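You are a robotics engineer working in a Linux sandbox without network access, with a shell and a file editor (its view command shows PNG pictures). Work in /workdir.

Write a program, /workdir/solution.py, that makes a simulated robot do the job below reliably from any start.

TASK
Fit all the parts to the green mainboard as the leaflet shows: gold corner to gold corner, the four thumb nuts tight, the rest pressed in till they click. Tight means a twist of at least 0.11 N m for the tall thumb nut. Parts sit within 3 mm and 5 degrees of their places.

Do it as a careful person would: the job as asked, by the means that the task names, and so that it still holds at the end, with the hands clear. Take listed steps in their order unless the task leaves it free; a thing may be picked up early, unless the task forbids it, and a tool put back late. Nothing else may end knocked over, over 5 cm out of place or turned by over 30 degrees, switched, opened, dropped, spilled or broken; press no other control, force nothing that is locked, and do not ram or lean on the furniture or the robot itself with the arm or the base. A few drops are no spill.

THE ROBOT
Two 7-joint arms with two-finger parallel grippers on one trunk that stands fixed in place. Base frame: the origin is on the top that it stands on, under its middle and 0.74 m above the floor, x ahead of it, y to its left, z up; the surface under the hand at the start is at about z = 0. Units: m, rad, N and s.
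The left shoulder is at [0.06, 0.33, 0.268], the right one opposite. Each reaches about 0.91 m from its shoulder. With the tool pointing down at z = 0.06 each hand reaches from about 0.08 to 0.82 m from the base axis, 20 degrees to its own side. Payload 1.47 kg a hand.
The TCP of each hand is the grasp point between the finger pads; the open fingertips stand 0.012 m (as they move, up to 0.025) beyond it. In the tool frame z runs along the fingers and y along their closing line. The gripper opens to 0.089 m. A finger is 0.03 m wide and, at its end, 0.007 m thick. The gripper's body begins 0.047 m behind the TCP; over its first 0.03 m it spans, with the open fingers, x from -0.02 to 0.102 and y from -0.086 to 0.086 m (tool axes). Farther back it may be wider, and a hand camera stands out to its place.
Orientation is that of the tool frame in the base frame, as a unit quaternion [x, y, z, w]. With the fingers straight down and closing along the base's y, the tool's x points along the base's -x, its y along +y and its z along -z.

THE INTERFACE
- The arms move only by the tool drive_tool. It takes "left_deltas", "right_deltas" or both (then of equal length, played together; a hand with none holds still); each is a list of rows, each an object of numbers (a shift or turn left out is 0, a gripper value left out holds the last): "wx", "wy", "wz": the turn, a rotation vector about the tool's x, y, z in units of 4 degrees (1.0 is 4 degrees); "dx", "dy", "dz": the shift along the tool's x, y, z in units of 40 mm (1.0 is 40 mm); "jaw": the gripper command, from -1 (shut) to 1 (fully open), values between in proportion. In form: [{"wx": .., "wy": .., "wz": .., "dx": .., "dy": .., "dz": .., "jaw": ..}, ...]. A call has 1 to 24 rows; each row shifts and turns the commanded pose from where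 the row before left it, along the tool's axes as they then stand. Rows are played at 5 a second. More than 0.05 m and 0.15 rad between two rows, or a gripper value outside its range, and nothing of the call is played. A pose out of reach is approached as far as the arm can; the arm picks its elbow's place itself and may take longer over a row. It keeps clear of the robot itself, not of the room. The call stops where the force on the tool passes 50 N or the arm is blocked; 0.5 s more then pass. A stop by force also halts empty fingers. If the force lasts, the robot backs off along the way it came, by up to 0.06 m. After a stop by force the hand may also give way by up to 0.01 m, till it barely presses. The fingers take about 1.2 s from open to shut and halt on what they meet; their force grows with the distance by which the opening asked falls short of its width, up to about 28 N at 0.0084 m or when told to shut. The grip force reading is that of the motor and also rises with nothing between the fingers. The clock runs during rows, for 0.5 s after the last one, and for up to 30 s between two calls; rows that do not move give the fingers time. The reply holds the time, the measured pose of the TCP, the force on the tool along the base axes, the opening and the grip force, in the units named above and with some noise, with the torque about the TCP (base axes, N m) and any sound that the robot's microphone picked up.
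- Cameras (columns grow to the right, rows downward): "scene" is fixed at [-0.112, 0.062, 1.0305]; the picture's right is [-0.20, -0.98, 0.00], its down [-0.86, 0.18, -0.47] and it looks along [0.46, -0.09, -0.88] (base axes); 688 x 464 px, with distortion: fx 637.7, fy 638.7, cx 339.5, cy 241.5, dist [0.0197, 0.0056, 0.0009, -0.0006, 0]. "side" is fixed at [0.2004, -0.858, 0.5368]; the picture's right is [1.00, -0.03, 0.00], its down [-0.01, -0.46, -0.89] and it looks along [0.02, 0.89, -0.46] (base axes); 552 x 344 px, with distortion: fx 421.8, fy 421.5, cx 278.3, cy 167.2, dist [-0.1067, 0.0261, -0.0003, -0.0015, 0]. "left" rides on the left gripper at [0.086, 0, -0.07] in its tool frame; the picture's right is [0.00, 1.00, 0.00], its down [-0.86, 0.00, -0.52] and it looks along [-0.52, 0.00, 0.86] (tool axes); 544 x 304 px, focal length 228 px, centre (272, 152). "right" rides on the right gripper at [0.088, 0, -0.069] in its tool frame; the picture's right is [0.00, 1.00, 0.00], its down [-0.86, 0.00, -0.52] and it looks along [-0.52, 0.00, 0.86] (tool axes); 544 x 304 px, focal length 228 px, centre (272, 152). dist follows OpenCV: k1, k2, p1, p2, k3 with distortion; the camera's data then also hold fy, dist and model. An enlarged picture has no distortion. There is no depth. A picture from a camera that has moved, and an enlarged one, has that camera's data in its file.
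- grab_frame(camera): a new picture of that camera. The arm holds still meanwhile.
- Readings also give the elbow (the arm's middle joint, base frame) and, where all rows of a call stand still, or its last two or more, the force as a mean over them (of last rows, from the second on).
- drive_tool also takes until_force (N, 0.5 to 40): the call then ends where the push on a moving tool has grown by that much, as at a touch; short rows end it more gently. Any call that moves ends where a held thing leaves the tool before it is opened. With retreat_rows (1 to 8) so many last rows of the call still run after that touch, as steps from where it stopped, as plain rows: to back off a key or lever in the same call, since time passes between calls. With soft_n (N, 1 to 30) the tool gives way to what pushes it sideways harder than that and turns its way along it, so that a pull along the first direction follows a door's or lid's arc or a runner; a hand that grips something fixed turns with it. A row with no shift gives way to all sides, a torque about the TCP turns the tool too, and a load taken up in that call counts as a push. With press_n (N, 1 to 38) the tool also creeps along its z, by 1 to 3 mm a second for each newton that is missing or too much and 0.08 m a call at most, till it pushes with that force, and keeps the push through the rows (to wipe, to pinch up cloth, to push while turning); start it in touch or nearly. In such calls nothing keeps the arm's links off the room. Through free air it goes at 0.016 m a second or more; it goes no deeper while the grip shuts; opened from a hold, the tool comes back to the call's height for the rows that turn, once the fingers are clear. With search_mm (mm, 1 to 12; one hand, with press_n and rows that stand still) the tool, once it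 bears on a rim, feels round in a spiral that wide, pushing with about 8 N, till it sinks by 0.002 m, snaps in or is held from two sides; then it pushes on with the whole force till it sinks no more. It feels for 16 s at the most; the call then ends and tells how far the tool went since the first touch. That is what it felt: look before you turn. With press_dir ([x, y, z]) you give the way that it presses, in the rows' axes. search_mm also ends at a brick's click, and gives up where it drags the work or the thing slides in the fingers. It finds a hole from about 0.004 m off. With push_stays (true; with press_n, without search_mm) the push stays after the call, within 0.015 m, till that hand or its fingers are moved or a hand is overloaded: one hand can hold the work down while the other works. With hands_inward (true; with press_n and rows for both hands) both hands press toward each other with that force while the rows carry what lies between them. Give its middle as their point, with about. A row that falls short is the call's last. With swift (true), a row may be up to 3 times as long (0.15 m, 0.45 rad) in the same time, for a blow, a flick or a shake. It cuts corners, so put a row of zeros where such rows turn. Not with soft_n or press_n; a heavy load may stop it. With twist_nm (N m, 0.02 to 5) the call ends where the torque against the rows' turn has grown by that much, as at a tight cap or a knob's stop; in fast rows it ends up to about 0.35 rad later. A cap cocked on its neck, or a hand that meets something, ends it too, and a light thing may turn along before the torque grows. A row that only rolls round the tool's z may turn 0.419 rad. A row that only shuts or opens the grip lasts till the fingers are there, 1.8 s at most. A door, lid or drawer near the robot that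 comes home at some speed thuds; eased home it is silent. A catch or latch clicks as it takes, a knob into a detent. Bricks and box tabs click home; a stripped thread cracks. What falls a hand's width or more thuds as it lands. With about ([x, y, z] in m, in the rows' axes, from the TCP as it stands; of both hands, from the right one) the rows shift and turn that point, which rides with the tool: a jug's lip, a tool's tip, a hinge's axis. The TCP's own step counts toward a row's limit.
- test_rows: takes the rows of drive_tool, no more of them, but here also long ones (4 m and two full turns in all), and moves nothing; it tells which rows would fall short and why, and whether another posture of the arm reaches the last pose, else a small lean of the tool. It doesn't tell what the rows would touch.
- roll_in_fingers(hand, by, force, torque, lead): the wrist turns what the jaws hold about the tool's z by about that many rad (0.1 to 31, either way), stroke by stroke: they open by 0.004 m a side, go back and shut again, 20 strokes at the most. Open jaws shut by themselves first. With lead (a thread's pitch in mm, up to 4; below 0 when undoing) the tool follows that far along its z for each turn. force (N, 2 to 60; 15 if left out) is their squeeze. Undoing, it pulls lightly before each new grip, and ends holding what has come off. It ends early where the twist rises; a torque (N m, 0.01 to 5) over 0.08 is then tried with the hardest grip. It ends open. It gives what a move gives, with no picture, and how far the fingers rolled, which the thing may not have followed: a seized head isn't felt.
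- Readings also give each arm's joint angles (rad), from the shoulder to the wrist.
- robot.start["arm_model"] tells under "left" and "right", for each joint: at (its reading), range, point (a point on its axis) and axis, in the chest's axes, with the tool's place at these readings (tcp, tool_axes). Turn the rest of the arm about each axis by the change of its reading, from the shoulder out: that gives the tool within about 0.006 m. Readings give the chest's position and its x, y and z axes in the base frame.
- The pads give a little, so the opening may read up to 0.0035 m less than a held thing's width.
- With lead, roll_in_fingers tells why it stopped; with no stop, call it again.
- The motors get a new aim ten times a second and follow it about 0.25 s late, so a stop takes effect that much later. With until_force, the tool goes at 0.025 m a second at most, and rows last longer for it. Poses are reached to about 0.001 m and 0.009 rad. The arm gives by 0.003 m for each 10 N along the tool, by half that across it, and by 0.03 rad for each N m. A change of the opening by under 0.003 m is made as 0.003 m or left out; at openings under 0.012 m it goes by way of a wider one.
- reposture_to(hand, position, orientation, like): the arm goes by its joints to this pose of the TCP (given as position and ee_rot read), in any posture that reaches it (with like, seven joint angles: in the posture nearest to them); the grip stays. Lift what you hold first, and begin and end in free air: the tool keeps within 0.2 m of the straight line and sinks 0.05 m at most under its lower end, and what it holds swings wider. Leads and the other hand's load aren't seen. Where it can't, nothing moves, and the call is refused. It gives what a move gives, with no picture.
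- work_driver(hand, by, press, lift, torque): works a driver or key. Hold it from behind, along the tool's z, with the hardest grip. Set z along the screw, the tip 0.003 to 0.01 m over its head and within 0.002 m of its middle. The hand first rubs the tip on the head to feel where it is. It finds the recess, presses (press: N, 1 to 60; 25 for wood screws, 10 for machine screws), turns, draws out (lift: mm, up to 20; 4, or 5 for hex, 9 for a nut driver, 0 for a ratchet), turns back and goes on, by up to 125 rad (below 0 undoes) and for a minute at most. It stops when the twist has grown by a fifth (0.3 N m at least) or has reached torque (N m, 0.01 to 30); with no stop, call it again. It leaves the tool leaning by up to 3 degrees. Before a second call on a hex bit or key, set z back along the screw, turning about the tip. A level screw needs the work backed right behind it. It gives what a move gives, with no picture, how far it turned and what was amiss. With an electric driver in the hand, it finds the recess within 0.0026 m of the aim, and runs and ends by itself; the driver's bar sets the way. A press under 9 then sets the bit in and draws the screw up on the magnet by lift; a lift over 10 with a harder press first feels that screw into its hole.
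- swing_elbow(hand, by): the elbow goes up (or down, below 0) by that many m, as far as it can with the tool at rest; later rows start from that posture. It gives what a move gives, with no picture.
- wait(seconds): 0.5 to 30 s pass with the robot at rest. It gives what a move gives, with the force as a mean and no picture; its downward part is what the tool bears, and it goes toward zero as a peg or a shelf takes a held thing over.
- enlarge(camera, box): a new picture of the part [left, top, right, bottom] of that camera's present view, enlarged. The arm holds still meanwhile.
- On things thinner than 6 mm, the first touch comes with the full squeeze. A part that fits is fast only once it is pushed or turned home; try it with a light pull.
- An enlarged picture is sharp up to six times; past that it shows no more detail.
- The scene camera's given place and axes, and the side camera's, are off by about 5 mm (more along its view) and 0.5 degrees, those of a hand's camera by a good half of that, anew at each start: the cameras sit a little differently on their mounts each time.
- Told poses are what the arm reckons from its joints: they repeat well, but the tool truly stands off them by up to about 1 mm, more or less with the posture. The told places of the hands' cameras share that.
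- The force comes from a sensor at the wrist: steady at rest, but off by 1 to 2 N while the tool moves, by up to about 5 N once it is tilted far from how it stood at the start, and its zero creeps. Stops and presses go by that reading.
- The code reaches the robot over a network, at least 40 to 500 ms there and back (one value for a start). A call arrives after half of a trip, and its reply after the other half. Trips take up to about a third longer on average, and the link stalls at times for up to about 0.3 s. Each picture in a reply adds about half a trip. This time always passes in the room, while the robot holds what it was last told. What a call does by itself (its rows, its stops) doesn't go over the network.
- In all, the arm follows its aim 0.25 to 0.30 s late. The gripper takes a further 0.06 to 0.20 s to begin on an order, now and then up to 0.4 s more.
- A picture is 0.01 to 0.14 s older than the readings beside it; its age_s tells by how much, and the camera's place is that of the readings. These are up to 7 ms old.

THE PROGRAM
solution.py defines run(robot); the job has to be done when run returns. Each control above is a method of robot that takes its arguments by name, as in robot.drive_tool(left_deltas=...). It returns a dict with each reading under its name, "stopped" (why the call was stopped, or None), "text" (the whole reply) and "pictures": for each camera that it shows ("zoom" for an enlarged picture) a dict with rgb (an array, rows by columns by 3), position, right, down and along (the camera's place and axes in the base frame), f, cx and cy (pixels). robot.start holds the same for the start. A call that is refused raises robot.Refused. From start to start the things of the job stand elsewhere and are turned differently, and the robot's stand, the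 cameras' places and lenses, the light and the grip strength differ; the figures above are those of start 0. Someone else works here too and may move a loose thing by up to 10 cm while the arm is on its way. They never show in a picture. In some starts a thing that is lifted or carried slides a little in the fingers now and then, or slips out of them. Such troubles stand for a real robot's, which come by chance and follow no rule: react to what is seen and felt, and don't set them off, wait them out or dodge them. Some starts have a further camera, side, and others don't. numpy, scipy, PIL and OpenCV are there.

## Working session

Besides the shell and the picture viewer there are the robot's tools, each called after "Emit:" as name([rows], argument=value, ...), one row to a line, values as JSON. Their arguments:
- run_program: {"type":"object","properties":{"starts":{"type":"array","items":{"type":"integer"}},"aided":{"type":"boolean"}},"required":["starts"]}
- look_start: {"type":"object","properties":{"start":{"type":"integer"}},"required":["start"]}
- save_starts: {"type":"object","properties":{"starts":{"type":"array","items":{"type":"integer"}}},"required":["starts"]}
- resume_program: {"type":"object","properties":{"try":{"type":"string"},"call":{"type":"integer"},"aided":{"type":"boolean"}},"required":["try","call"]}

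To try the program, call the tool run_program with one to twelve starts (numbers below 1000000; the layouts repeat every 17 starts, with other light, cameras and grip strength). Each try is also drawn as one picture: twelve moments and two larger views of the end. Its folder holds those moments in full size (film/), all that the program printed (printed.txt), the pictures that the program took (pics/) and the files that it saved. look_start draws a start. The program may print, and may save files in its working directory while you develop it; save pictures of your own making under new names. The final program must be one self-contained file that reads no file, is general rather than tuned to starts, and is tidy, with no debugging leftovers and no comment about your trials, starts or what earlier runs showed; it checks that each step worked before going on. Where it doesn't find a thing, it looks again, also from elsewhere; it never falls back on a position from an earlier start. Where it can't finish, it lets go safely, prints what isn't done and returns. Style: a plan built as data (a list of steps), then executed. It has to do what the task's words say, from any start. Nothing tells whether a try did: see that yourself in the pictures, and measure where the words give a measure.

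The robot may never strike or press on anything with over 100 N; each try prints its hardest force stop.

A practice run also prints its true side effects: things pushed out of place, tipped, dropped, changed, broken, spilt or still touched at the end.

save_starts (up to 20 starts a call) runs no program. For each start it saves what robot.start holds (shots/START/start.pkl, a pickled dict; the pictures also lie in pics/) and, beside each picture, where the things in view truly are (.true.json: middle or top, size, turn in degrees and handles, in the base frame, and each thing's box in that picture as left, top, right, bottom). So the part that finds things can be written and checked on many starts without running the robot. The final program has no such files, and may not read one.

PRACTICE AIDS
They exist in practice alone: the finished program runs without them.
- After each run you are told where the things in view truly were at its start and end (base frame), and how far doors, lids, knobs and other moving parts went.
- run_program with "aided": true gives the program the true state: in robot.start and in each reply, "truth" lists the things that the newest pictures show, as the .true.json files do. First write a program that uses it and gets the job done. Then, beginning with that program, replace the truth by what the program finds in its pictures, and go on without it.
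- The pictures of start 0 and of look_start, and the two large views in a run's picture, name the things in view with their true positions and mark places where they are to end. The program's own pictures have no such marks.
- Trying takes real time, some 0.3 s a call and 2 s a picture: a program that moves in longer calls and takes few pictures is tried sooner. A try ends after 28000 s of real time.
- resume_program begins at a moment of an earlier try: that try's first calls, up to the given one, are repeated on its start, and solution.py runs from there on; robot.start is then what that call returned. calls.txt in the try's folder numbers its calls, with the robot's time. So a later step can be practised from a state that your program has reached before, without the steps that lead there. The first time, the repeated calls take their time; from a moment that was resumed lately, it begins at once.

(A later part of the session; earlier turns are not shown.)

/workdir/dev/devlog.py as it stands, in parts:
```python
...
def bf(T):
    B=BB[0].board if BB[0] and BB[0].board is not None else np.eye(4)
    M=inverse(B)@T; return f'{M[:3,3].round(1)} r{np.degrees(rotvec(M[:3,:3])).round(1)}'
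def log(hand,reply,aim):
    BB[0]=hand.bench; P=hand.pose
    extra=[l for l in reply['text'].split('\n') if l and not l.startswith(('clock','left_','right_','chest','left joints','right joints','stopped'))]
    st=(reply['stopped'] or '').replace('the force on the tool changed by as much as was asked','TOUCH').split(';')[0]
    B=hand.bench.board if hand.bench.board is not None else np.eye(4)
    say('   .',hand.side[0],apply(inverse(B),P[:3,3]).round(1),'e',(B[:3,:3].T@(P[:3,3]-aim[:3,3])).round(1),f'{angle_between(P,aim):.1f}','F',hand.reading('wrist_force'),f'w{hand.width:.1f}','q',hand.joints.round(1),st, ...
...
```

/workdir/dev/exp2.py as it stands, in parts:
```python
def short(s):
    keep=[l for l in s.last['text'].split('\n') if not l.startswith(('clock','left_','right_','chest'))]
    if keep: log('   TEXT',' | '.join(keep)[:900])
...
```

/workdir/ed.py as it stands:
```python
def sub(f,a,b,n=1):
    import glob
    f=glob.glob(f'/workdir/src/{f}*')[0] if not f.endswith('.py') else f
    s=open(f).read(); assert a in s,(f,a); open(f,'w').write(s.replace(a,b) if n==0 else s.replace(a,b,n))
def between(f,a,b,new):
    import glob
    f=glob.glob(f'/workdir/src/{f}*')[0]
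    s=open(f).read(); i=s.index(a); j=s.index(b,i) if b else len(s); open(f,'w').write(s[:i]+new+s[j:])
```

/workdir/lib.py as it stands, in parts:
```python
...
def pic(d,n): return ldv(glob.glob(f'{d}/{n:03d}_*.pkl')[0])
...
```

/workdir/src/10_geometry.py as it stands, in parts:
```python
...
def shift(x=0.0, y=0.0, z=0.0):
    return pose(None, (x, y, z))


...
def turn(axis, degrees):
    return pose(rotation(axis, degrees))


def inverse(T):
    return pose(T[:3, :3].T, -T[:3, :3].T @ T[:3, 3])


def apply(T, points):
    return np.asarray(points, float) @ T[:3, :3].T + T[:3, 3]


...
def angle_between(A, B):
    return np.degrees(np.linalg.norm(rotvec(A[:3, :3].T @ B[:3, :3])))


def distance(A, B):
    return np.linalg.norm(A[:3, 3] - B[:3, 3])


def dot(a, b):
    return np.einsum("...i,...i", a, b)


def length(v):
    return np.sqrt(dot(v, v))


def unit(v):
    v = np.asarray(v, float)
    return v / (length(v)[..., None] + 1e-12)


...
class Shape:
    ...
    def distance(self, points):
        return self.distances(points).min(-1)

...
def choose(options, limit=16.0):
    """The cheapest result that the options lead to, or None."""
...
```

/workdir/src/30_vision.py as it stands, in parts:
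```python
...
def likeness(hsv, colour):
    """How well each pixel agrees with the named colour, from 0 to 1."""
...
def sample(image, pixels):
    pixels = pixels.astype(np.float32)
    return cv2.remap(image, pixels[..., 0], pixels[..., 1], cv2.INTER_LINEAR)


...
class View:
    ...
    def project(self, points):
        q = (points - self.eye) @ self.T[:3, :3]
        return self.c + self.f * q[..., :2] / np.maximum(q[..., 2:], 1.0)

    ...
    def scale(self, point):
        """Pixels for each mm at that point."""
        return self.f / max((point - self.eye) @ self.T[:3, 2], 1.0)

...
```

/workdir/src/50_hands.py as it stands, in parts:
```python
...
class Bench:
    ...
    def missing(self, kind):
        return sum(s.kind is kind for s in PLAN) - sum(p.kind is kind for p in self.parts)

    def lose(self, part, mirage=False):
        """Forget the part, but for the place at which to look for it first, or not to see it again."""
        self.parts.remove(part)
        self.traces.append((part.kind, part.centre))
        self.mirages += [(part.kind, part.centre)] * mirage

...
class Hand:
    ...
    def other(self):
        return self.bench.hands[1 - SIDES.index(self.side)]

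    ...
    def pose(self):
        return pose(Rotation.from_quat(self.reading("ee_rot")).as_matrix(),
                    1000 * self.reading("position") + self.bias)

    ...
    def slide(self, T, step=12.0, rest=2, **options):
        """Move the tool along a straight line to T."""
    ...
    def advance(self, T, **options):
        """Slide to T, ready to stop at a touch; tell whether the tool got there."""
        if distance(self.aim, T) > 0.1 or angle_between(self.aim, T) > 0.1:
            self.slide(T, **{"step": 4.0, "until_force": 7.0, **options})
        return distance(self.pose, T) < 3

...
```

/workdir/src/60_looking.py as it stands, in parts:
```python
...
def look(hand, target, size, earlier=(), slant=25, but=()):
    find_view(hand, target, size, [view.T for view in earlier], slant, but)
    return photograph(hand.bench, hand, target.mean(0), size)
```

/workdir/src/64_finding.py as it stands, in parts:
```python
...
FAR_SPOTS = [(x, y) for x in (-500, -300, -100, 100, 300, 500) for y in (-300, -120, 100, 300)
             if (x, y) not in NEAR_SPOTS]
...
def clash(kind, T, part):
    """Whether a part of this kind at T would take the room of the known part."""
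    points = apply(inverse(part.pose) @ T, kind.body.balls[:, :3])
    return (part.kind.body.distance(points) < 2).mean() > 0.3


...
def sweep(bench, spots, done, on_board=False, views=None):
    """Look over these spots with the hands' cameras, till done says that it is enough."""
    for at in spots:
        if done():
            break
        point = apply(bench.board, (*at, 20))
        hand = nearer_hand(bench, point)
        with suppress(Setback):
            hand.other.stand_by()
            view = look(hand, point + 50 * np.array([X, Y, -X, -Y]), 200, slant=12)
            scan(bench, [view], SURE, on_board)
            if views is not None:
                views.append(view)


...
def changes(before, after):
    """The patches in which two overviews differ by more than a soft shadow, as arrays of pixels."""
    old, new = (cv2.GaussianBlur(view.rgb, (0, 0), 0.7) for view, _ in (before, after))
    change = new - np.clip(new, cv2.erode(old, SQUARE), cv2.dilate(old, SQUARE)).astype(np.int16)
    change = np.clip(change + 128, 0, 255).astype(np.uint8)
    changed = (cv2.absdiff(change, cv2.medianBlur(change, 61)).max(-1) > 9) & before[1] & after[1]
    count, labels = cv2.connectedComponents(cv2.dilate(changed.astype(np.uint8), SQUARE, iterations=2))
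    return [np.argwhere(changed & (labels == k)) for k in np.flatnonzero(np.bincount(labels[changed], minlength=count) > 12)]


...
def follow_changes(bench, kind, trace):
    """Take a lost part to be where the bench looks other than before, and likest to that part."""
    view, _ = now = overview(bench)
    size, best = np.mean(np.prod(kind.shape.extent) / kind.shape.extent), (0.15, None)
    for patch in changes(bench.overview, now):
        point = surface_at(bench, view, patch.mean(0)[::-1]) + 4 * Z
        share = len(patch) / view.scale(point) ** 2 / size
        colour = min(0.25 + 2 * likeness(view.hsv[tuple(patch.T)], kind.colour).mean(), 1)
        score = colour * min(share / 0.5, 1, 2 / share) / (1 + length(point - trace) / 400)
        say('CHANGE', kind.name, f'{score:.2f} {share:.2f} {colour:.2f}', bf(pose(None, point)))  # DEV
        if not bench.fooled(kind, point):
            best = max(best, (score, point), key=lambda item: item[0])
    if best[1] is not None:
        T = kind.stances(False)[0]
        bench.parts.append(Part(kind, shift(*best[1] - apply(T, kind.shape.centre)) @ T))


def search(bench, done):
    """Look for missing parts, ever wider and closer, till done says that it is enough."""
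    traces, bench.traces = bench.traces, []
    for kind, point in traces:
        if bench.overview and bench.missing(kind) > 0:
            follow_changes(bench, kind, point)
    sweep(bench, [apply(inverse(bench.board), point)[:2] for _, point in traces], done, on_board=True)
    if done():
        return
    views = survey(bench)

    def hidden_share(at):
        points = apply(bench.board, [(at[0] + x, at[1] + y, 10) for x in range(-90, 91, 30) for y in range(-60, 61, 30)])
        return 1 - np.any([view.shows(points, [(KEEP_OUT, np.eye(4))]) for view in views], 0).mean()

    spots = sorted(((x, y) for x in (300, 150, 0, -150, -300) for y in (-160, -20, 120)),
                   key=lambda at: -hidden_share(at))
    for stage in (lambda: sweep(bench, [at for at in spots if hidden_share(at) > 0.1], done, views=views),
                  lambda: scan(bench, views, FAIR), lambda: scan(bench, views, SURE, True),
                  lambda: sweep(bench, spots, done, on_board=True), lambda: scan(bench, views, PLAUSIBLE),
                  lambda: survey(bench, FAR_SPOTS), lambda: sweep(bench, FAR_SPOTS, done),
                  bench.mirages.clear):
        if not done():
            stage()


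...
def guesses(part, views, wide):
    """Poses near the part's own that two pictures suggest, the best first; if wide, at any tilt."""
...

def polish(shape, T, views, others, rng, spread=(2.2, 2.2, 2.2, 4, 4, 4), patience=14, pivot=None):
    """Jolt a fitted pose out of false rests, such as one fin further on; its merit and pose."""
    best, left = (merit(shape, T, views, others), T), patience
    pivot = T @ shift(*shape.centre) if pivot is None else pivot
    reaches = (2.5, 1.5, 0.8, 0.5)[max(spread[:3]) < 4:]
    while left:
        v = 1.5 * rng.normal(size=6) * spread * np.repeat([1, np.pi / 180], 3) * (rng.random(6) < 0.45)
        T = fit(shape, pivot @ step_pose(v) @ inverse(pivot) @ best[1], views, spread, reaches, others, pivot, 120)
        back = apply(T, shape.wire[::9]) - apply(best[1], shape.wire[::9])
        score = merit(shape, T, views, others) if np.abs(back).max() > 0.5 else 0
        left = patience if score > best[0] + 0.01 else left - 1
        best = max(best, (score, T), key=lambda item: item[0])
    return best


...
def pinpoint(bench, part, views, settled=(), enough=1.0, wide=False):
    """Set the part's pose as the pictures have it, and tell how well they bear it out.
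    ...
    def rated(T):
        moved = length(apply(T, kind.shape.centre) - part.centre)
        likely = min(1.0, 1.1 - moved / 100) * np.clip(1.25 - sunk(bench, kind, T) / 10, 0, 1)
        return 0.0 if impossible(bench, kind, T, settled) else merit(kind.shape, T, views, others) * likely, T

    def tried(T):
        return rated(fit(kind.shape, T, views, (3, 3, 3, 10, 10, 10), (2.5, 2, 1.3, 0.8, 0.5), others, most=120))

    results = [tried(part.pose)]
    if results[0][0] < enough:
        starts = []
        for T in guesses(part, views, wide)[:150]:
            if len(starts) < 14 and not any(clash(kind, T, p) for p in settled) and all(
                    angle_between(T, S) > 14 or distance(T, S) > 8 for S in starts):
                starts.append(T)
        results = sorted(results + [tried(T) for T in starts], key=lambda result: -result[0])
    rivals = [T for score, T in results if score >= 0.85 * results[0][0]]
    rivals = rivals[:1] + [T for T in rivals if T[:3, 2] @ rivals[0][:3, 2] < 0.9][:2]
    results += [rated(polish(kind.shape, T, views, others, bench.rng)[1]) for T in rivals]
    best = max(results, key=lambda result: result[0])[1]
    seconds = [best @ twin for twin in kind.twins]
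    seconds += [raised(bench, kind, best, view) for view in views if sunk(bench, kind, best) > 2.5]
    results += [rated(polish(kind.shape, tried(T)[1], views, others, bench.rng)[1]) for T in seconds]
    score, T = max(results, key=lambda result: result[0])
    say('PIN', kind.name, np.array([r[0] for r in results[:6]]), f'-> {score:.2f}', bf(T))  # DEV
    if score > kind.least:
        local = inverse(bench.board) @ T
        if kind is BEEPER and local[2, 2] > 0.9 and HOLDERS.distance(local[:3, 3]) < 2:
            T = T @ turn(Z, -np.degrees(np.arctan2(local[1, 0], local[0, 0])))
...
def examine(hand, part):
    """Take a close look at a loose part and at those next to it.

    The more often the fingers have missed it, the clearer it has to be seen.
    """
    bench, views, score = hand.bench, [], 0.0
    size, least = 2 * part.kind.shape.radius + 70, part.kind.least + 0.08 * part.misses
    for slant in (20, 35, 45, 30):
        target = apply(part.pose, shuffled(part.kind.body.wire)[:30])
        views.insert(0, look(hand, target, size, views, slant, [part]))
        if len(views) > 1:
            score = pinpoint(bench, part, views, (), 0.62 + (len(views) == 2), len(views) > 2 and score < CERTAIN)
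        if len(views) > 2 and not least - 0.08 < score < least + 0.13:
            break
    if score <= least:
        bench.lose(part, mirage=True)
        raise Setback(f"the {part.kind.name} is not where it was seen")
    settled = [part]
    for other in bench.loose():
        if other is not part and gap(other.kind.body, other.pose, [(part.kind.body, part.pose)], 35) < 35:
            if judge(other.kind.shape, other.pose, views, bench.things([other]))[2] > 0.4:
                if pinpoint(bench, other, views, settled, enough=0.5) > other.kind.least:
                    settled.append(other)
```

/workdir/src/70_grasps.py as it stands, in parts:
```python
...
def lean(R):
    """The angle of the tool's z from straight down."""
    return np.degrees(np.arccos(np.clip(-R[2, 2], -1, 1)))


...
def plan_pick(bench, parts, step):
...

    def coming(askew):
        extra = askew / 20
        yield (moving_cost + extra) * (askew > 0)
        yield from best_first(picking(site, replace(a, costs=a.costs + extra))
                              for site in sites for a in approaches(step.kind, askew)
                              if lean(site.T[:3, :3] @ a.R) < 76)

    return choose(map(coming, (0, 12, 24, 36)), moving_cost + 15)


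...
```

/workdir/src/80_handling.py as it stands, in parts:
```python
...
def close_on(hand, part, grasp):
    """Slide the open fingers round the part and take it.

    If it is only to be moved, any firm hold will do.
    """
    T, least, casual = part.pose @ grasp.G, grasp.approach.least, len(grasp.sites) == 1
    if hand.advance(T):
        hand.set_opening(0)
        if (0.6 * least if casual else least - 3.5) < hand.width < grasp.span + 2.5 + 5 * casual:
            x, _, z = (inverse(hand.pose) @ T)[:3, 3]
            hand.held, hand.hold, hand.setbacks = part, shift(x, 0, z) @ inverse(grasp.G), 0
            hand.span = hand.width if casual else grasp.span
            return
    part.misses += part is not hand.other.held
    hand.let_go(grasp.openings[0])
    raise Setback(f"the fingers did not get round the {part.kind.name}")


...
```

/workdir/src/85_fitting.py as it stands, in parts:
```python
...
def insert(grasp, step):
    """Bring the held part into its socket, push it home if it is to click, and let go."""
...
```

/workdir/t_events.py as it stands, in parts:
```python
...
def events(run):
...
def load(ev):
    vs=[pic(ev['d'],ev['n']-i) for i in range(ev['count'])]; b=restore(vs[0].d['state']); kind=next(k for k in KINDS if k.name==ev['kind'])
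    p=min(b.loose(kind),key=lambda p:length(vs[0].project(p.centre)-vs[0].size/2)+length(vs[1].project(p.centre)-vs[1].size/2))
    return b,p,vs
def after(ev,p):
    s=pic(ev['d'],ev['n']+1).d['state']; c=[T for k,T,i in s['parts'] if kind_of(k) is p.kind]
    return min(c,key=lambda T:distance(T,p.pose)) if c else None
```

View /workdir/v/a.png

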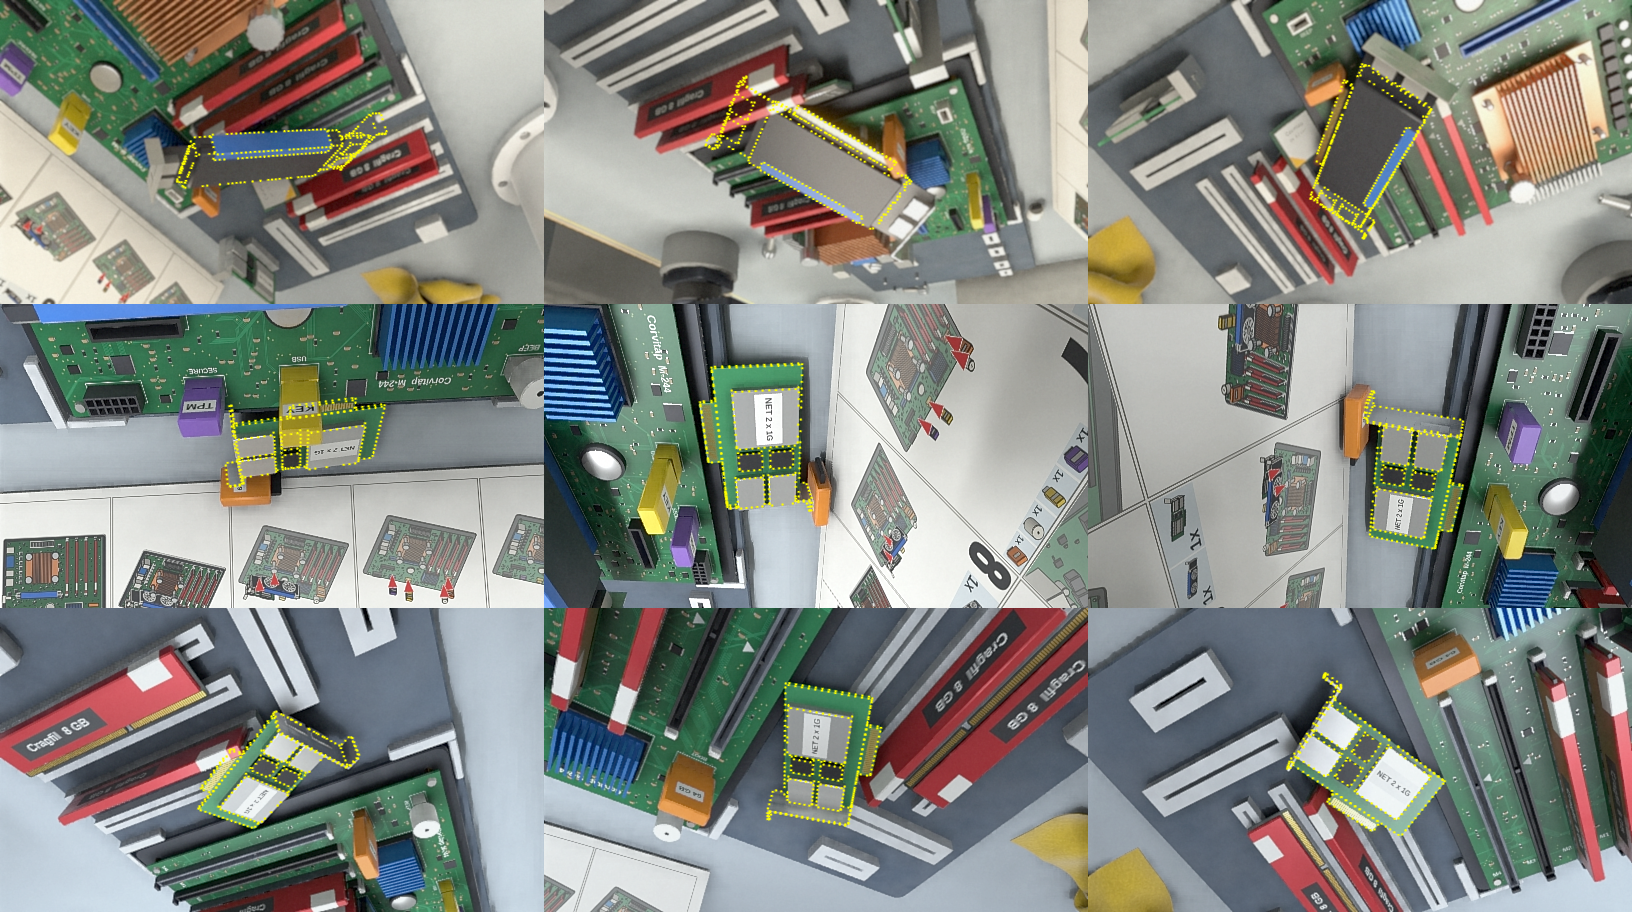

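```bash
cd /workdir; cp -r src src_bak_025; cat > /tmp/e.py <<'E'
from ed import *
sub('64','''def polish(shape''','''def colour_guesses(part, views, rng, count=3000):
    """Poses at any tilt near the part's own that put its colours where the pictures have them.

    In each round the best tenth of the poses live on, with copies that are jolted ever less.
    """
    shape = part.kind.shape
    points, names, normals = (column[:150] for column in shape.skin)
    colours = sorted(set(names))
    maps = [cv2.GaussianBlur(np.dstack([likeness(view.hsv, colour) for colour in colours]), (0, 0),
                             view.scale(part.centre)) for view in views]
    which = (names[:, None] == colours) * 1.0
    R, at = Rotation.random(count, len(views)), part.centre + rng.normal(0, 12, (count, 3))
    for jolt in np.geomspace(1, 0.15, 9):
        turned = R.as_matrix().swapaxes(1, 2)
        P, good, whole = (points - shape.centre) @ turned + at[:, None], 0.3, 1.0
        for view, layers in zip(views, maps):
            facing = np.maximum(dot(normals @ turned, unit(view.eye - P)), 0)
            seen = sample(layers, view.project(P)).reshape(count, -1, len(colours))
            good, whole = good + (seen * which * facing[..., None]).sum(1), whole + facing @ which
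        best = np.argsort(0.004 * length(at - part.centre) - np.log(good / whole).mean(1))
        best = np.tile(best[:count // 10], 10)
        noise = jolt * rng.normal(size=(2, count, 3)) * (np.arange(count) >= count // 10)[:, None]
        R, at = Rotation.from_rotvec(0.2 * noise[0]) * R[best], at[best] + 8 * noise[1]
    return [pose(R[i].as_matrix(), at[i]) @ shift(*-shape.centre) for i in range(count // 10)]


def polish(shape''')
between('64','''    results = [tried(part.pose)]''','''    rivals = [T for score''','''    def distinct(poses, most):
        kept = []
        for T in poses:
            if len(kept) < most and not any(clash(kind, T, p) for p in settled) and all(
                    angle_between(T, S) > 14 or distance(T, S) > 8 for S in kept):
                kept.append(T)
        return kept

    results = [tried(part.pose)]
    if results[0][0] < enough:
        starts = distinct(guesses(part, views, wide)[:150], 14)
        if len(views) > 2:
            starts += distinct(colour_guesses(part, views, bench.rng), 5)
        results = sorted(results + [tried(T) for T in starts], key=lambda result: -result[0])
''')
sub('64','''    seconds = [best @ twin for twin in kind.twins]''','''    seconds = [best @ twin for twin in (*kind.twins, *[turn(Z, 180)] * (kind.symmetry == 1))]''')
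sub('64','part.kind.least + 0.08 * part.misses','part.kind.least + 0.04 * part.misses')
sub('64','''    old, new = (cv2.GaussianBlur(view.rgb, (0, 0), 0.7) for view, _ in (before, after))
''','''    old, new = (cv2.GaussianBlur(view.rgb, (0, 0), 0.7) for view, _ in (before, after))
    exposure = np.median((old + 1.0) / (new + 1.0), (0, 1))
    new = np.clip(new * exposure + 0.5, 0, 255).astype(np.uint8)
''')
sub('64','''    size, best = np.mean(np.prod(kind.shape.extent) / kind.shape.extent), (0.15, None)
''','''    size = np.mean(np.prod(kind.shape.extent) / kind.shape.extent)
    best = (0.15 + 0.1 * sum(k is kind for k, _ in bench.mirages), None)
''')
between('64','''    for kind, point in traces:
        if bench.overview''','''    if done():
        return
    views = survey''','''    sweep(bench, [apply(inverse(bench.board), point)[:2] for _, point in traces], done, on_board=True)
    for kind, point in traces:
        if bench.overview and bench.missing(kind) > 0:
            follow_changes(bench, kind, point)
''')
sub('64','''lambda: sweep(bench, FAR_SPOTS, done),
                  bench.mirages.clear):
        if not done():
            stage()
''','''lambda: sweep(bench, FAR_SPOTS, done)):
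        if not done():
            stage()
    if not done():
        bench.traces, bench.mirages = (bench.mirages + traces)[:3], []
''')
sub('64','''        views.insert(0, look(hand, target, size, views, slant, [part]))
''','''        try:
            views.insert(0, look(hand, target, size, views, slant, [part]))
        except Setback:
            part.misses += 1
            if part.misses > 2:
                bench.lose(part, mirage=True)
            raise
''')
sub('70','''    return choose(map(coming, (0, 12, 24, 36)), moving_cost + 15)''','''    return choose(map(coming, (0, 12, 24, 36)), moving_cost + 15 + 8 * min(p.misses for p in parts))''')
sub('80','''    If it is only to be moved, any firm hold will do.
    """
    T, least, casual = part.pose @ grasp.G, grasp.approach.least, len(grasp.sites) == 1
    if hand.advance(T):
''','''    If it is only to be moved, any firm hold will do. If it has been missed before, so will
    a hold from where a touch has stopped the fingers just short.
    """
    T, least, casual = part.pose @ grasp.G, grasp.approach.least, len(grasp.sites) == 1
    there = hand.advance(T)
    if not there and part.misses and part is not hand.other.held and distance(hand.pose, T) < 10:
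        hand.slide(hand.pose @ shift(z=-0.5))
        there = True
    if there:
''')
E
python /tmp/e.py; grep -a "TOUCH" runs/024_start91/log.txt | sed -n 1,4p | cut -c1-120; grep -a -B3 "did not get round" runs/024_start*/log.txt | grep -a -e TOUCH -e SETBACK | sed 's/ q \[[^]]*\]//; s/runs.024_start//; s/log.txt//' | cut -c1-130
```

```text
[198|55]    . l [-124.7   29.1   50.4] e [ 0.5  0.4 -1. ] 0.4 F [-0.1 -1.3 -0.4] w44.7 q [ 1.3  0.5 -0.4  2.2 -0.2  1.4 
[242|68]    . l [-126.6   25.6   52.1] e [ 0.1 -0.1 -0.1] 0.2 F [-0.2 -1.3 -0.4] w41.6 q [ 1.3  0.4 -0.5  2.3 -0.3  1.3 
[512|113]    . l [-49.2  67.4  63.5] e [ 0.5  0.4 -0. ] 0.3 F [ 0.5 -0.5  2.2] w30.0 q [ 0.8 -0.1 -0.1  2.6 -0.1  0.6 -0
[516|113]    . l [-49.3  67.4  61.8] e [ 0.6  0.7 -0.2] 0.8 F [ 0.8 -0.9 -1. ] w30.0 q [ 0.8 -0.  -0.1  2.6 -0.1  0.6 -0
85/-[1010|147]    . r [-174.6  -85.3   65.2] e [-1.8  0.9  0. ] 0.6 F [1.2 0.  1.2] w70.4 stopped in row 13 (right hand): TOUCH 
85/:[1012|147] SETBACK the fingers did not get round the memory stick 158
85/:[1099|181] SETBACK the fingers did not get round the memory stick 165
85/-[1338|218]    . r [158.8 133.   64.7] e [-0.3 -0.1  0.2] 0.1 F [ 0.7  0.  -0.2] w22.1 stopped in row 12 (right hand): TOUCH 
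85/:[1340|218] SETBACK the fingers did not get round the licence key 205
88/:[1614|203] SETBACK the fingers did not get round the beeper 220
90/-[1297|168]    . l [157.1  53.   41.9] e [-0.6  1.   0. ] 0.2 F [-0.5  1.   1.6] w25.8 stopped in row 16 (left hand): TOUCH 
90/:[1300|168] SETBACK the fingers did not get round the security module 168
90/-[1341|175]    . l [156.2  53.6  42.5] e [-1.2  0.9  0. ] 0.2 F [-0.3  0.3  1.1] w25.8 stopped in row 15 (left hand): TOUCH 
90/:[1344|175] SETBACK the fingers did not get round the security module 173
91/-[198|55]    . l [-124.7   29.1   50.4] e [ 0.5  0.4 -1. ] 0.4 F [-0.1 -1.3 -0.4] w44.7 stopped in row 14 (left hand): TOUCH 
91/:[202|55] SETBACK the fingers did not get round the processor 31
91/-[242|68]    . l [-126.6   25.6   52.1] e [ 0.1 -0.1 -0.1] 0.2 F [-0.2 -1.3 -0.4] w41.6 stopped in row 14 (left hand): TOUCH 
91/:[246|68] SETBACK the fingers did not get round the processor 36
91/:[568|117] SETBACK the fingers did not get round the narrow heat sink 87
91/-[1738|234]    . l [143.9 141.5  32.2] e [ 1.1 -0.6 -0.1] 0.3 F [ 0.5 -0.4  0.7] w35.7 stopped in row 16 (left hand): TOUCH 
91/:[1742|234] SETBACK the fingers did not get round the beeper 218
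91/-[1785|246]    . r [141.1 147.6  36.1] e [ 0.2  0.  -0. ] 0.2 F [ 0.4 -0.6 -0.8] w35.9 stopped in row 15 (right hand): TOUCH 
91/:[1788|246] SETBACK the fingers did not get round the beeper 223
93/-[928|112]    . r [-233.5  -59.3   61.2] e [-1.  -0.3  0.4] 0.1 F [ 0.7 -0.3  3. ] w65.3 stopped in row 12 (right hand): TOUCH 
93/:[931|112] SETBACK the fingers did not get round the memory stick 135
95/-[682|141]    . r [ 299.2 -116.9   61.8] e [-0.3  0.2 -0.2] 0.1 F [0.7 0.2 1.9] w26.7 stopped in row 8 (right hand): TOUCH 
95/:[685|141] SETBACK the fingers did not get round the thumb nut 136
95/-[1160|210]    . r [-243.9 -114.2   65.4] e [ 0.2  1.5 -0. ] 0.2 F [ 0.1 -0.1  1. ] w44.0 stopped in row 10 (right hand): TOUCH
95/:[1164|210] SETBACK the fingers did not get round the memory stick 184
95/-[2072|376]    . r [-261.1   11.1   87.1] e [ 0.3  0.1 -0. ] 0.1 F [ 3.1 -1.1  1.4] w20.8 stopped in row 4 (right hand): TOUCH 
95/:[2076|376] SETBACK the fingers did not get round the network card 389
95/-[2108|385]    . r [-272.4   40.2   62.1] e [-1.   0.6  1.4] 0.2 F [2.9 0.1 1.2] w16.8 stopped in row 12 (right hand): TOUCH 
95/:[2111|385] SETBACK the fingers did not get round the network card 393
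97/-[610|109]    . l [192.8  25.5  49.7] e [-1.1 -0.1  0. ] 0.3 F [-1.   0.9  1.6] w24.8 stopped in row 15 (left hand): TOUCH 
97/:[614|109] SETBACK the fingers did not get round the narrow heat sink 101
```

```bash
cd /workdir; cat > t_pin2.py <<'E'
exec(open('t_events.py').read())
say=lambda *a:None
k=int(sys.argv[2]); n=0
for i,ev in enumerate(events(sys.argv[1])):
    if i%2!=k or ev['score']>0.6 or ev['score']<0.13: continue
    try:
        ev['count']=3 if pic(ev['d'],ev['n']-2).name[4:]==pic(ev['d'],ev['n']).name[4:] else 2
        b,p,vs=load(ev); old=after(ev,p)
    except Exception as e: continue
    t=time.time(); s=pinpoint(b,p,vs,(),1.0,False); n+=1
    diff=None if old is None else (round(length(apply(old,p.kind.shape.centre)-p.centre),1),round(lean(-(inverse(old)@p.pose))),round(angle_between(old,p.pose)))
    if abs(s-ev['score'])>0.06 or diff and (diff[0]>3 or diff[1]>10 or p.kind.symmetry==1 and diff[2]>10): print(ev['d'][5:],ev['n'],ev['kind'],ev['score'],f'{s:.2f}',diff,ev['end'][:30],bf(p.pose),f'{time.time()-t:.1f}',flush=True)
print('n',n)
E
(python t_pin2.py 024 0 > /tmp/p0.txt 2>&1 &) ; (python t_pin2.py 024 1 > /tmp/p1.txt 2>&1 &); cat src/10_geometry.py | sed -n 1,219p
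```

```text
# ---------------------------------------------------------------------------
# Geometry. Lengths are in mm throughout; poses are 4 x 4 matrices.
# ---------------------------------------------------------------------------

X, Y, Z = np.eye(3)


def pose(R=None, p=(0, 0, 0)):
    T = np.eye(4)
    if R is not None:
        T[:3, :3] = R
    T[:3, 3] = p
    return T


def shift(x=0.0, y=0.0, z=0.0):
    return pose(None, (x, y, z))


def rotation(axis, degrees):
    return Rotation.from_rotvec(np.radians(degrees) * np.asarray(axis, float)).as_matrix()


def turn(axis, degrees):
    return pose(rotation(axis, degrees))


def inverse(T):
    return pose(T[:3, :3].T, -T[:3, :3].T @ T[:3, 3])


def apply(T, points):
    return np.asarray(points, float) @ T[:3, :3].T + T[:3, 3]


def step_pose(v):
    """The pose of a shift v[:3] and a rotation vector v[3:]."""
    return pose(Rotation.from_rotvec(v[3:6]).as_matrix(), v[:3])


def rotvec(R):
    return Rotation.from_matrix(R).as_rotvec()


def angle_between(A, B):
    return np.degrees(np.linalg.norm(rotvec(A[:3, :3].T @ B[:3, :3])))


def distance(A, B):
    return np.linalg.norm(A[:3, 3] - B[:3, 3])


def dot(a, b):
    return np.einsum("...i,...i", a, b)


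def length(v):
    return np.sqrt(dot(v, v))


def unit(v):
    v = np.asarray(v, float)
    return v / (length(v)[..., None] + 1e-12)


def lattice(*ticks):
    return np.stack(np.meshgrid(*ticks), -1).reshape(-1, len(ticks))


def bounds_of(points, margin):
    columns = np.ascontiguousarray(points.reshape(-1, 3).T)
    return columns.min(1) - margin, columns.max(1) + margin


def shuffled(values):
    return np.random.default_rng(0).permutation(values)


def box(x0, x1, y0, y1, z0, z1, colour=""):
    return (x0, x1, y0, y1, z0, z1, colour, False)


def block(x, y, wide, deep, z0, z1, colour=""):
    return box(x - wide / 2, x + wide / 2, y - deep / 2, y + deep / 2, z0, z1, colour)


def rod(x, y, diameter, z0, z1, colour=""):
    return block(x, y, diameter, diameter, z0, z1, colour)[:-1] + (True,)


def frame(x, y, wide, deep, wall, z0, z1, colour):
    """Four walls round an opening."""
    a, b = (wide - wall) / 2, (deep - wall) / 2
    return ([block(x + s * a, y, wall, deep, z0, z1, colour) for s in (-1, 1)]
            + [block(x, y + s * b, wide, wall, z0, z1, colour) for s in (-1, 1)])


class Shape:
    """A union of boxes and upright rods, with sample points along its edges.

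    A finned shape is a box with a plain underside, in which the fins count less than its outline.
    """

    def __init__(self, solids, step=2.0, finned=False):
        self.solids = list(solids)
        bounds = np.array([s[:6] for s in solids], float).reshape(-1, 3, 2)
        self.mid = bounds.mean(2)
        self.half = (bounds[:, :, 1] - bounds[:, :, 0]) / 2
        self.colour = np.array([s[6] for s in solids])
        self.round = np.array([s[7] for s in solids])
        self.low, self.high = bounds[:, :, 0].min(0), bounds[:, :, 1].max(0)
        self.centre, self.extent = (self.low + self.high) / 2, self.high - self.low
        self.radius = length(self.extent) / 2
        self.step, self.finned = step, finned

    def distances(self, points, which=slice(None)):
        """Signed distance of each point from each solid."""
        x, y, z = (np.abs(points[..., i, None] - self.mid[which, i]) for i in range(3))
        is_round = self.round[which]
        if is_round.any():
            x, y = np.where(is_round, np.sqrt(x * x + y * y), x), np.where(is_round, -1e3, y)
        x, y, z = (d - half for d, half in zip((x, y, z), self.half[which].T))
        outside = np.sqrt(sum(np.maximum(d, 0) ** 2 for d in (x, y, z)))
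        return outside + np.minimum(np.maximum(np.maximum(x, y), z), 0)

    def distance(self, points):
        return self.distances(points).min(-1)

    def hides(self, points, eye):
        """Whether the shape stands between each point and the eye."""
        if not len(points):
            return np.zeros(0, bool)
        middle = points.mean(0)
        sight, towards = eye - middle, self.mid - middle
        aside = towards - np.clip(towards @ sight / (sight @ sight), 0, 1)[:, None] * sight
        k = length(aside) < length(self.half) + length(points - middle).max()
        if not k.any():
            return np.zeros(len(points), bool)
        half, is_round = self.half[k], self.round[k]
        o = points[:, None] - self.mid[k]
        d = (eye - points + 1e-9)[:, None]
        enter, leave = np.zeros(o.shape[:2]), np.ones(o.shape[:2])
        for i in range(3):
            a, b = (-half[:, i] - o[..., i]) / d[..., i], (half[:, i] - o[..., i]) / d[..., i]
            enter, leave = np.maximum(enter, np.minimum(a, b)), np.minimum(leave, np.maximum(a, b))
        if is_round.any():
            o, d = o[:, is_round, :2], d[..., :2]
            dd, od = dot(d, d), dot(o, d)
            root = np.sqrt(np.maximum(od ** 2 - dd * (dot(o, o) - half[is_round, 0] ** 2), 0))
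            enter[:, is_round] = np.maximum(enter[:, is_round], (-od - root) / dd)
            leave[:, is_round] = np.minimum(leave[:, is_round], (-od + root) / dd)
        return (leave > enter).any(1)

    def _along(self, extent):
        n = max(1, int(round(extent / self.step)))
        return (np.arange(n) + 0.5) / n * 2 - 1

    @cached_property
    def edges(self):
        """Points on the edges in random order, with both face normals and a way out.

        Where like edges crowd together, as on fins, they are sampled more thinly.
        """
        rows = []
        for k, half in enumerate(self.half):
            if self.round[k]:
                a = np.pi * self._along(max(2 * np.pi * half[0], 10 * self.step))
                rows += [(k, r + s * Z, r, s * Z) for s in (-1, 1)
                         for r in np.outer(np.cos(a), X) + np.outer(np.sin(a), Y)]
                continue
            for i, (t, m, n) in enumerate(((X, Y, Z), (Y, Z, X), (Z, X, Y))):
                if 2 * half[i] > 0.45 * self.step:
                    rows += [(k, u * t + a * m + b * n, a * m, b * n) for a in (-1, 1)
                             for b in (-1, 1) for u in self._along(2 * half[i])]
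        k, u, m, n = (np.array(column) for column in zip(*rows))
        points = self.mid[k] + self.half[k] * u
        alike = self.colour[k][:, None] == self.colour
        beside = [self.distances(points + 0.12 * s * (m - n)) < 0 for s in (1, -1)]
        buried = self.distance(points + 0.12 * (m + n)) < 0
        filled = [b.any(1) for b in beside]
        seam = ((beside[0] | beside[1]) & alike).any(1) & (filled[0] ^ filled[1]) & ~buried
        keep = np.flatnonzero(~seam & ~(buried & filled[0] & filled[1]))
        lines = np.c_[points, 99 * np.abs(np.cross(m, n)), 99 * (m + n)][keep]
        crowd = KDTree(lines).query_ball_point(lines, 9, return_length=True) * self.step / 18
        if self.finned:
            on_sides = np.abs(points[keep] - self.centre) > self.extent / 2 - 0.05
            crowd = np.where(on_sides.sum(1) > 1, 1, 2 * crowd)
        keep = shuffled(keep[shuffled(len(keep)) * crowd < 1.3 * len(keep)])
        out = np.where(buried[:, None], np.where(filled[0][:, None], n - m, m - n), m + n)
        return points[keep], np.cross(m, n)[keep], out[keep], m[keep], n[keep]

    def outline(self, eye, most):
        """About that many edge points seen from eye, with their directions and weights."""
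        points, tangent, out, m, n = (column[:2 * most] for column in self.edges)
        sight = unit(eye - points)
        facing = np.minimum(dot(m, sight), dot(n, sight))
        columns = [(points, tangent, out, np.where(facing < 0, 1.0, np.minimum(3 * facing, 0.6)))]
        for j in np.flatnonzero(self.round & (self.half[:, 2] > 0.3)):
            v = (eye - self.mid[j])[:2]
            spread = np.arccos(min(1.0, self.half[j, 0] / (np.hypot(*v) + 1e-9)))
            heights = self._along(2 * self.half[j, 2] * len(points) / len(self.edges[0]))
            a = np.repeat(np.arctan2(v[1], v[0]) + np.array([-spread, spread]), len(heights))
            r = np.stack([np.cos(a), np.sin(a), 0 * a], 1)
            up = np.outer(np.r_[heights, heights], Z)
            columns.append((self.mid[j] + self.half[j] * (r + up), 0 * r + Z, r, np.ones(len(r))))
        points, tangent, out, weight = (np.concatenate(column) for column in zip(*columns))
        seen = ~self.hides(points + 0.06 * out, eye)
        return points[seen], tangent[seen], weight[seen]

    def strokes(self, eye):
        """Pairs of points: short lines that make up the edges seen from eye."""
        points, tangent, _ = self.outline(eye, len(self.edges[0]))
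        return points[:, None] + tangent[:, None] * [[-self.step], [self.step]]

    def bulk(self, eye):
        """How large the shape looks from eye, as a weight of about 1."""
        faces = np.prod(self.extent) / self.extent
        return (faces @ np.abs(unit(eye - self.centre)) / np.linalg.norm(faces)) ** 0.3
```

```bash
cd /workdir; sed -n 257,293p src/10_geometry.py; sed -n 316,343p src/10_geometry.py; sed -n 1,47p src/20_arm.py; sed -n 90,129p src/20_arm.py; sed -n 113,171p src/30_vision.py; cat build.py go.sh dev/main.py
```

```text
            if is_round:
                a = np.linspace(0, 2 * np.pi, 12, endpoint=False)
                points += [mid + np.stack([half[0] * np.cos(a), half[0] * np.sin(a), 0 * a + z], 1)
                           for z in ticks[2]]
                continue
            for i in range(3):
                lines = [t if j == i else t[[0, -1]] for j, t in enumerate(ticks)]
                points.append(mid + lattice(*lines))
        return np.unique(np.concatenate(points).round(2), axis=0)

    @cached_property
    def balls(self):
        """Rows of centre and radius: spheres that cover the shape."""
        rows = []
        for mid, half in zip(self.mid, self.half):
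            n = np.ceil(half / max(17, half.min()) - 1e-6).astype(int)
            cells = lattice(*[((np.arange(k) + 0.5) / k * 2 - 1) * h for k, h in zip(n, half)])
            rows += [(*(mid + c), 0.9 * np.linalg.norm(half / n)) for c in cells]
        return np.array(rows)

    def nearness(self, points, enough):
        """Each point's distance from the shape, told only up to enough."""
        result = np.array(np.broadcast_to(enough, points.shape[:-1]), float)
        x, y, z = (np.abs(points[..., i] - self.centre[i]) - self.extent[i] / 2 for i in range(3))
        near = (x < result) & (y < result) & (z < result)
        if near.any():
            p, best = points[near], result[near]
            low, high = bounds_of(p, best.max())
            which = np.flatnonzero(((self.mid + self.half > low)
                                    & (self.mid - self.half < high)).all(1))
            for chunk in np.array_split(which, 1 + len(which) * len(p) // 100000):
                if len(chunk):
                    best = np.minimum(best, self.distances(p, chunk).min(-1))
            result[near] = best
        return result


def best_first(options):
    """Pursue the options, always the cheapest so far.

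    An option yields ever higher bounds on its cost, and at last a result that has a cost.
    So does this.
    """
    heap = [(0.0, n, option) for n, option in enumerate(options)]
    while heap:
        cost, n, option = heapq.heappop(heap)
        if hasattr(option, "cost"):
            yield option
            return
        yield cost
        outcome = next(option, np.inf)
        if hasattr(outcome, "cost"):
            heapq.heappush(heap, (outcome.cost, n, outcome))
        elif outcome < np.inf:
            heapq.heappush(heap, (max(cost, outcome), n, option))


def choose(options, limit=16.0):
    """The cheapest result that the options lead to, or None."""
    for outcome in best_first(options):
        if hasattr(outcome, "cost"):
            return outcome
        if outcome > limit:
            break
    return None
# ---------------------------------------------------------------------------
# The arms and grippers
# ---------------------------------------------------------------------------

SIDES = ("left", "right")
SHOULDER = {"left": np.array([60.0, 330, 268]), "right": np.array([60.0, -330, 268])}
JOINT_SIGN = {"left": np.array([-1.0, 1, -1, -1, -1, 1, -1]),
              "right": np.array([1.0, 1, 1, -1, 1, 1, 1])}
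JOINT_ZERO = np.array([0, 0, 0, np.pi, 0, 0, 0])
JOINT_LOW = np.array([-3.054, -0.92, -3.054, -0.052, -3.054, -1.658, -3.054])
JOINT_HIGH = np.array([3.054, 2.059, 3.054, 3.159, 3.054, 3.106, 3.054])
LINKS = ((0, 0, 0), (0, -1, 0), (0, 1, 293), (52.5, 1, 0), (77.5, 1, 342.5), (0, 1, 0),
         (76, -1, 246.8))
TWISTS = {k: turn(X, 90 * k) for k in (-1, 0, 1)}

# Spheres round the right arm: link, centre in that link's frame, radius. The left is its mirror image.
ARM_BALLS = np.array([
    (1, 0, 0, 0, 68), (1, 0, 0, 68, 60), (1, 0, -80, 60, 62), (2, 0, 0, -145, 60),
    (2, 5, 0, -72, 62), (3, 0, 0, -25, 58), (3, 0, 0, 60, 58), (3, 35, -55, 70, 58),
    (3, 70, -110, 35, 58), (3, 77, -170, 0, 52), (4, 0, 42, -118, 50), (4, 0, 66, -50, 52),
    (5, 0, 0, 38, 50), (5, 0, 0, -38, 50), (5, 76, 5, 0, 54), (5, 76, 60, 0, 46)], float)
BALL_LINKS, BALL_RADII = ARM_BALLS[:, 0].astype(int), ARM_BALLS[:, 4]
BALL_CENTRES = {"right": ARM_BALLS[:, 1:4],
                "left": ARM_BALLS[:, 1:4] * np.where(BALL_LINKS[:, None] % 2, [1, 1, -1], [1, -1, 1])}
UPPER_ARM, FOREARM, WRIST = slice(0, 5), slice(3, None), slice(12, None)

# The robot's standing parts: the swivel of its post, and the two columns.
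TRUNK = Shape(
    [rod(0, 0, 98, 0, 40), block(0, 0, 76, 76, 40, 92), box(-120, 72, -29, 29, 90, 120)]
    + [rod(60, y, diameter, 0, top) for y in (-330, 330)
       for diameter, top in ((128, 14), (106, 190))])

# The robot keeps its tools out of this room round its standing parts.
KEEP_OUT = Shape([rod(0, 0, 144, 0, 110), box(-160, 20, -22, 22, 118, 700)]
                 + [rod(60, y, 154, 0, 215) for y in (-330, 330)])

# The hand camera in the tool's frame, as its maker gives it.
LENS = pose(np.array([[0, 1, 0], [-0.8566, 0, -0.516], [-0.516, 0, 0.8566]]).T, (87, 0, -70))
FULL_OPENING = 89.0
PAD_HALF = 16.0


def tip(width):
    """How far the fingertips stand beyond the TCP at this opening."""
    return np.sqrt(55 ** 2 - (width / 2 - 9) ** 2) - 30


def postures(side, T, last=np.linspace(-2.9, 2.9, 90), margin=0.15):
    """Sets of joint angles that bring the tool to T, for these angles of the last joint."""
    R = T[:3, :3]
    (_, _, upper), (a3, _, _), (a4, _, fore), _, (a6, _, tool) = LINKS[2:]
    c7 = last * JOINT_SIGN[side][6]
    s, c = np.sin(c7)[:, None], np.cos(c7)[:, None]
    x6, z6 = c * R[:, 0] - s * R[:, 1], -s * R[:, 0] - c * R[:, 1]
    v = T[:3, 3] - tool * R[:, 2] - a6 * x6 - SHOULDER[side]
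    l1, l2 = np.hypot(upper, a3), np.hypot(a4, fore)
    found = []
    with np.errstate(invalid="ignore"):
        c4 = (np.arctan2(a3 * fore + upper * a4, a3 * a4 - upper * fore)
              - np.arccos((dot(v, v) - l1 ** 2 - l2 ** 2) / (2 * l1 * l2)))
        s4, k4 = np.sin(c4)[:, None], np.cos(c4)[:, None]
        across, along = a4 + a3 * k4 + upper * s4, fore + a3 * s4 - upper * k4
        flat = v - dot(v, z6)[:, None] * z6
        share = along / np.linalg.norm(flat, axis=1, keepdims=True)
        for wrist in (1, -1):
            z5 = share * unit(flat) + wrist * np.sqrt(1 - share ** 2) * np.cross(z6, unit(flat))
            x4 = (v - along * z5) / across
            z4 = np.cross(z5, x4)
            x3, z3 = k4 * x4 + s4 * z5, s4 * x4 - k4 * z5
            c5 = np.arctan2(dot(z6, x4), -dot(z6, z4))
            x5 = np.cos(c5)[:, None] * x4 + np.sin(c5)[:, None] * z4
            c6 = np.arctan2(dot(x6, z5), dot(x6, x5))
            for g in (1, -1):
                found.append(np.stack([
                    np.arctan2(g * z3[:, 1], g * z3[:, 0]), g * np.arccos(z3[:, 2]),
                    np.arctan2(g * np.cross(z3, x3)[:, 2], -g * x3[:, 2]), c4, c5, c6, c7], 1))
        q = (np.vstack(found) - JOINT_ZERO) * JOINT_SIGN[side]
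        return q[((q > JOINT_LOW + margin) & (q < JOINT_HIGH - margin)).all(1)]


def strain(joints):
    """How awkward each posture is: near a limit, twisted, stretched or with the wrist straight."""
    room = np.minimum(joints - JOINT_LOW, JOINT_HIGH - joints)
    q = np.moveaxis(joints, -1, 0)
    return (4 * (np.maximum(0.55 - room, 0) ** 2).sum(-1) + 0.25 * q[2] ** 2 + 0.06 * q[4] ** 2
            + 0.02 * q[6] ** 2 + 2.5 * np.clip(0.45 - q[5], 0, 1) + 1.5 * np.maximum(0.9 - q[3], 0)
            + np.maximum(np.abs(q[1]) - 0.7, 0) + np.maximum(np.abs(q[0]) - 1.9, 0))

    def edge_strength(self, pixels, normals):
        """How strong an edge with these normals is at these pixels (n by m by 2)."""
        gx, gy = (sample(g, pixels) for g in self.slopes)
        nx, ny = normals.astype(np.float32).T[:, :, None, None]
        across, along = gx * nx + gy * ny, gy * nx - gx * ny
        return length(across) - 1.2 * length(along)


class Tracing:
    """The edges of a shape that a picture should show, and where it does show edges."""

    def __init__(self, view, shape, T, others, most):
        local, tangent, weight = shape.outline(apply(inverse(T), view.eye), most)
        points = apply(T, local)
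        self.view, self.scale = view, view.scale(apply(T, shape.centre))
        along = view.project(apply(T, local + tangent)) - view.project(points)
        weight = weight * np.minimum(length(along) / self.scale, 1)
        keep = view.shows(points, others) & (weight > 0.1)
        self.local, self.tangent, self.weight = local[keep], tangent[keep], weight[keep]
        self.whole = weight.sum() + 1e-9

    def match(self, T, reach):
        """For each point the best edge within reach: its offset, quality and plane of sight."""
        view, sigma = self.view, max(reach * self.scale, 1.5)
        if not len(self.local):
            return np.zeros(0), np.zeros(0), np.zeros((0, 3))
        uv = view.project(apply(T, self.local))
        along = unit(view.project(apply(T, self.local + self.tangent)) - uv)
        normal = along[:, ::-1] * [-1, 1]
        stride = max(1.0, sigma / 6)
        n = int(np.ceil(2.2 * sigma / stride))
        steps = np.arange(-n, n + 1) * stride
        line = uv[:, None] + steps[:, None] * normal[:, None]
        g = sum(view.edge_strength(line + s * along[:, None], normal) for s in (-1.5, 1.5)) / 2
        inner = g[:, 1:-1]
        peak = (inner >= g[:, :-2]) & (inner > g[:, 2:]) & (inner > 0.7)
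        worth = peak * np.sqrt(np.clip(inner, 0, 30)) * np.exp(-0.5 * (steps[1:-1] / sigma) ** 2)
        rows, best = np.arange(len(g)), worth.argmax(1) + 1
        a, b, c = g[rows, best - 1], g[rows, best], g[rows, best + 1]
        between = np.clip(0.5 * (a - c) / np.minimum(a - 2 * b + c, -1e-6), -0.5, 0.5)
        offset = steps[best] + stride * between
        quality = peak[rows, best - 1] * np.clip((b - 0.4) / 2.0, 0, 1)
        planes = unit(np.c_[view.f * normal, dot(view.c - uv, normal) - offset])
        return offset, quality, planes @ view.T[:3, :3].T

    def agreement(self, T):
        """Each point's weight, as far as the point lies on an edge."""
        offset, quality, _ = self.match(T, 0.5)
        return self.weight * quality * np.exp(-0.5 * (offset / max(0.5 * self.scale, 1.1)) ** 2)

    def balance(self, T):
        """About 1 if the edges of all directions agree alike, less if only those of one do."""
        along = unit(self.view.project(apply(T, self.local + self.tangent)) - self.view.project(apply(T, self.local)))
        found, due = ((along.T * w) @ along / (w.sum() + 1e-9) + 0.04 * np.eye(2)
                      for w in (self.agreement(T), self.weight))
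        return min(np.sqrt(np.linalg.det(found) / np.linalg.det(due)), 1.0)


"""build.py [final] [extra dev files...]"""
import sys,glob,re
args=sys.argv[1:]; final='final' in args
parts=[open(f).read() for f in sorted(glob.glob('/workdir/src/*.py'))]
if final:
    s='\n\n'.join(parts); s=''.join(l for l in s.splitlines(True) if not l.rstrip().endswith('# DEV'))
else:
    s='\n\n'.join(parts[:2]+[open('/workdir/dev/devlog.py').read()]+parts[2:]+[open(f).read() for f in args])
open('/workdir/solution.py','w').write(s); compile(s,'solution.py','exec'); print(len(s.splitlines()),'lines')
#!/bin/bash
# go.sh STEPS [RESUME file] [extra dev files]
cd /workdir; echo "TRIES=${TRIES:-3}; STEPS=$1; RESUME='${2:+/workdir/$2}'" > dev/opt.py; shift; shift; python build.py dev/opt.py dev/main.py "$@"
def dev_restore(robot,f):
    s,cams=pickle.load(open(f,'rb')); robot.start.setdefault('pictures',{})
    b=Bench(robot); BB[0]=b; b.cameras=cams; b.camera_error=s['camera_error']; b.traces=[(kind_of(t[0]),t[1]) for t in s['traces'] if isinstance(t,tuple)]
    b.furnish(s['board'],(LEAFLET,s['leaflet'][0]) if s['leaflet'] else (LEAFLET_ROOM,s['board']))
    b.parts=[Part(kind_of(k),T,None if i is None else PLAN[i],f) for (k,T,i),f in zip(s['parts'],s['fast'])]
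    for h,d in zip(b.hands,s['hands']):
        h.__dict__.update(d); h.held=None if d['held'] is None else b.parts[d['held']]
    return b
def run(robot):
    global ATTEMPTS,GO_ON; ATTEMPTS=TRIES; GO_ON=True
    try:
        if RESUME: b=dev_restore(robot,RESUME)
        else:
            b=Bench(robot); BB[0]=b
            persevere(b,lambda:get_bearings(b)); persevere(b,lambda:search(b,lambda:len(b.parts)==len(PLAN)))
        carry_out(b,[PLAN[i] for i in STEPS]); bad=[PLAN.index(s) for s in undone(b,[PLAN[i] for i in STEPS])]
        mark(b,'end')
        for hand in b.hands: persevere(b,lambda:hand.held and put_down(hand))
        for hand in b.hands: persevere(b,lambda:hand.stand_by())
        import resource
        print('failed',bad,'clock',b.reply['clock'],'cpu',round(time.process_time()),'MB',resource.getrusage(0).ru_maxrss//1024)
    except Exception:
        say(traceback.format_exc()); print(traceback.format_exc()[-600:])
```

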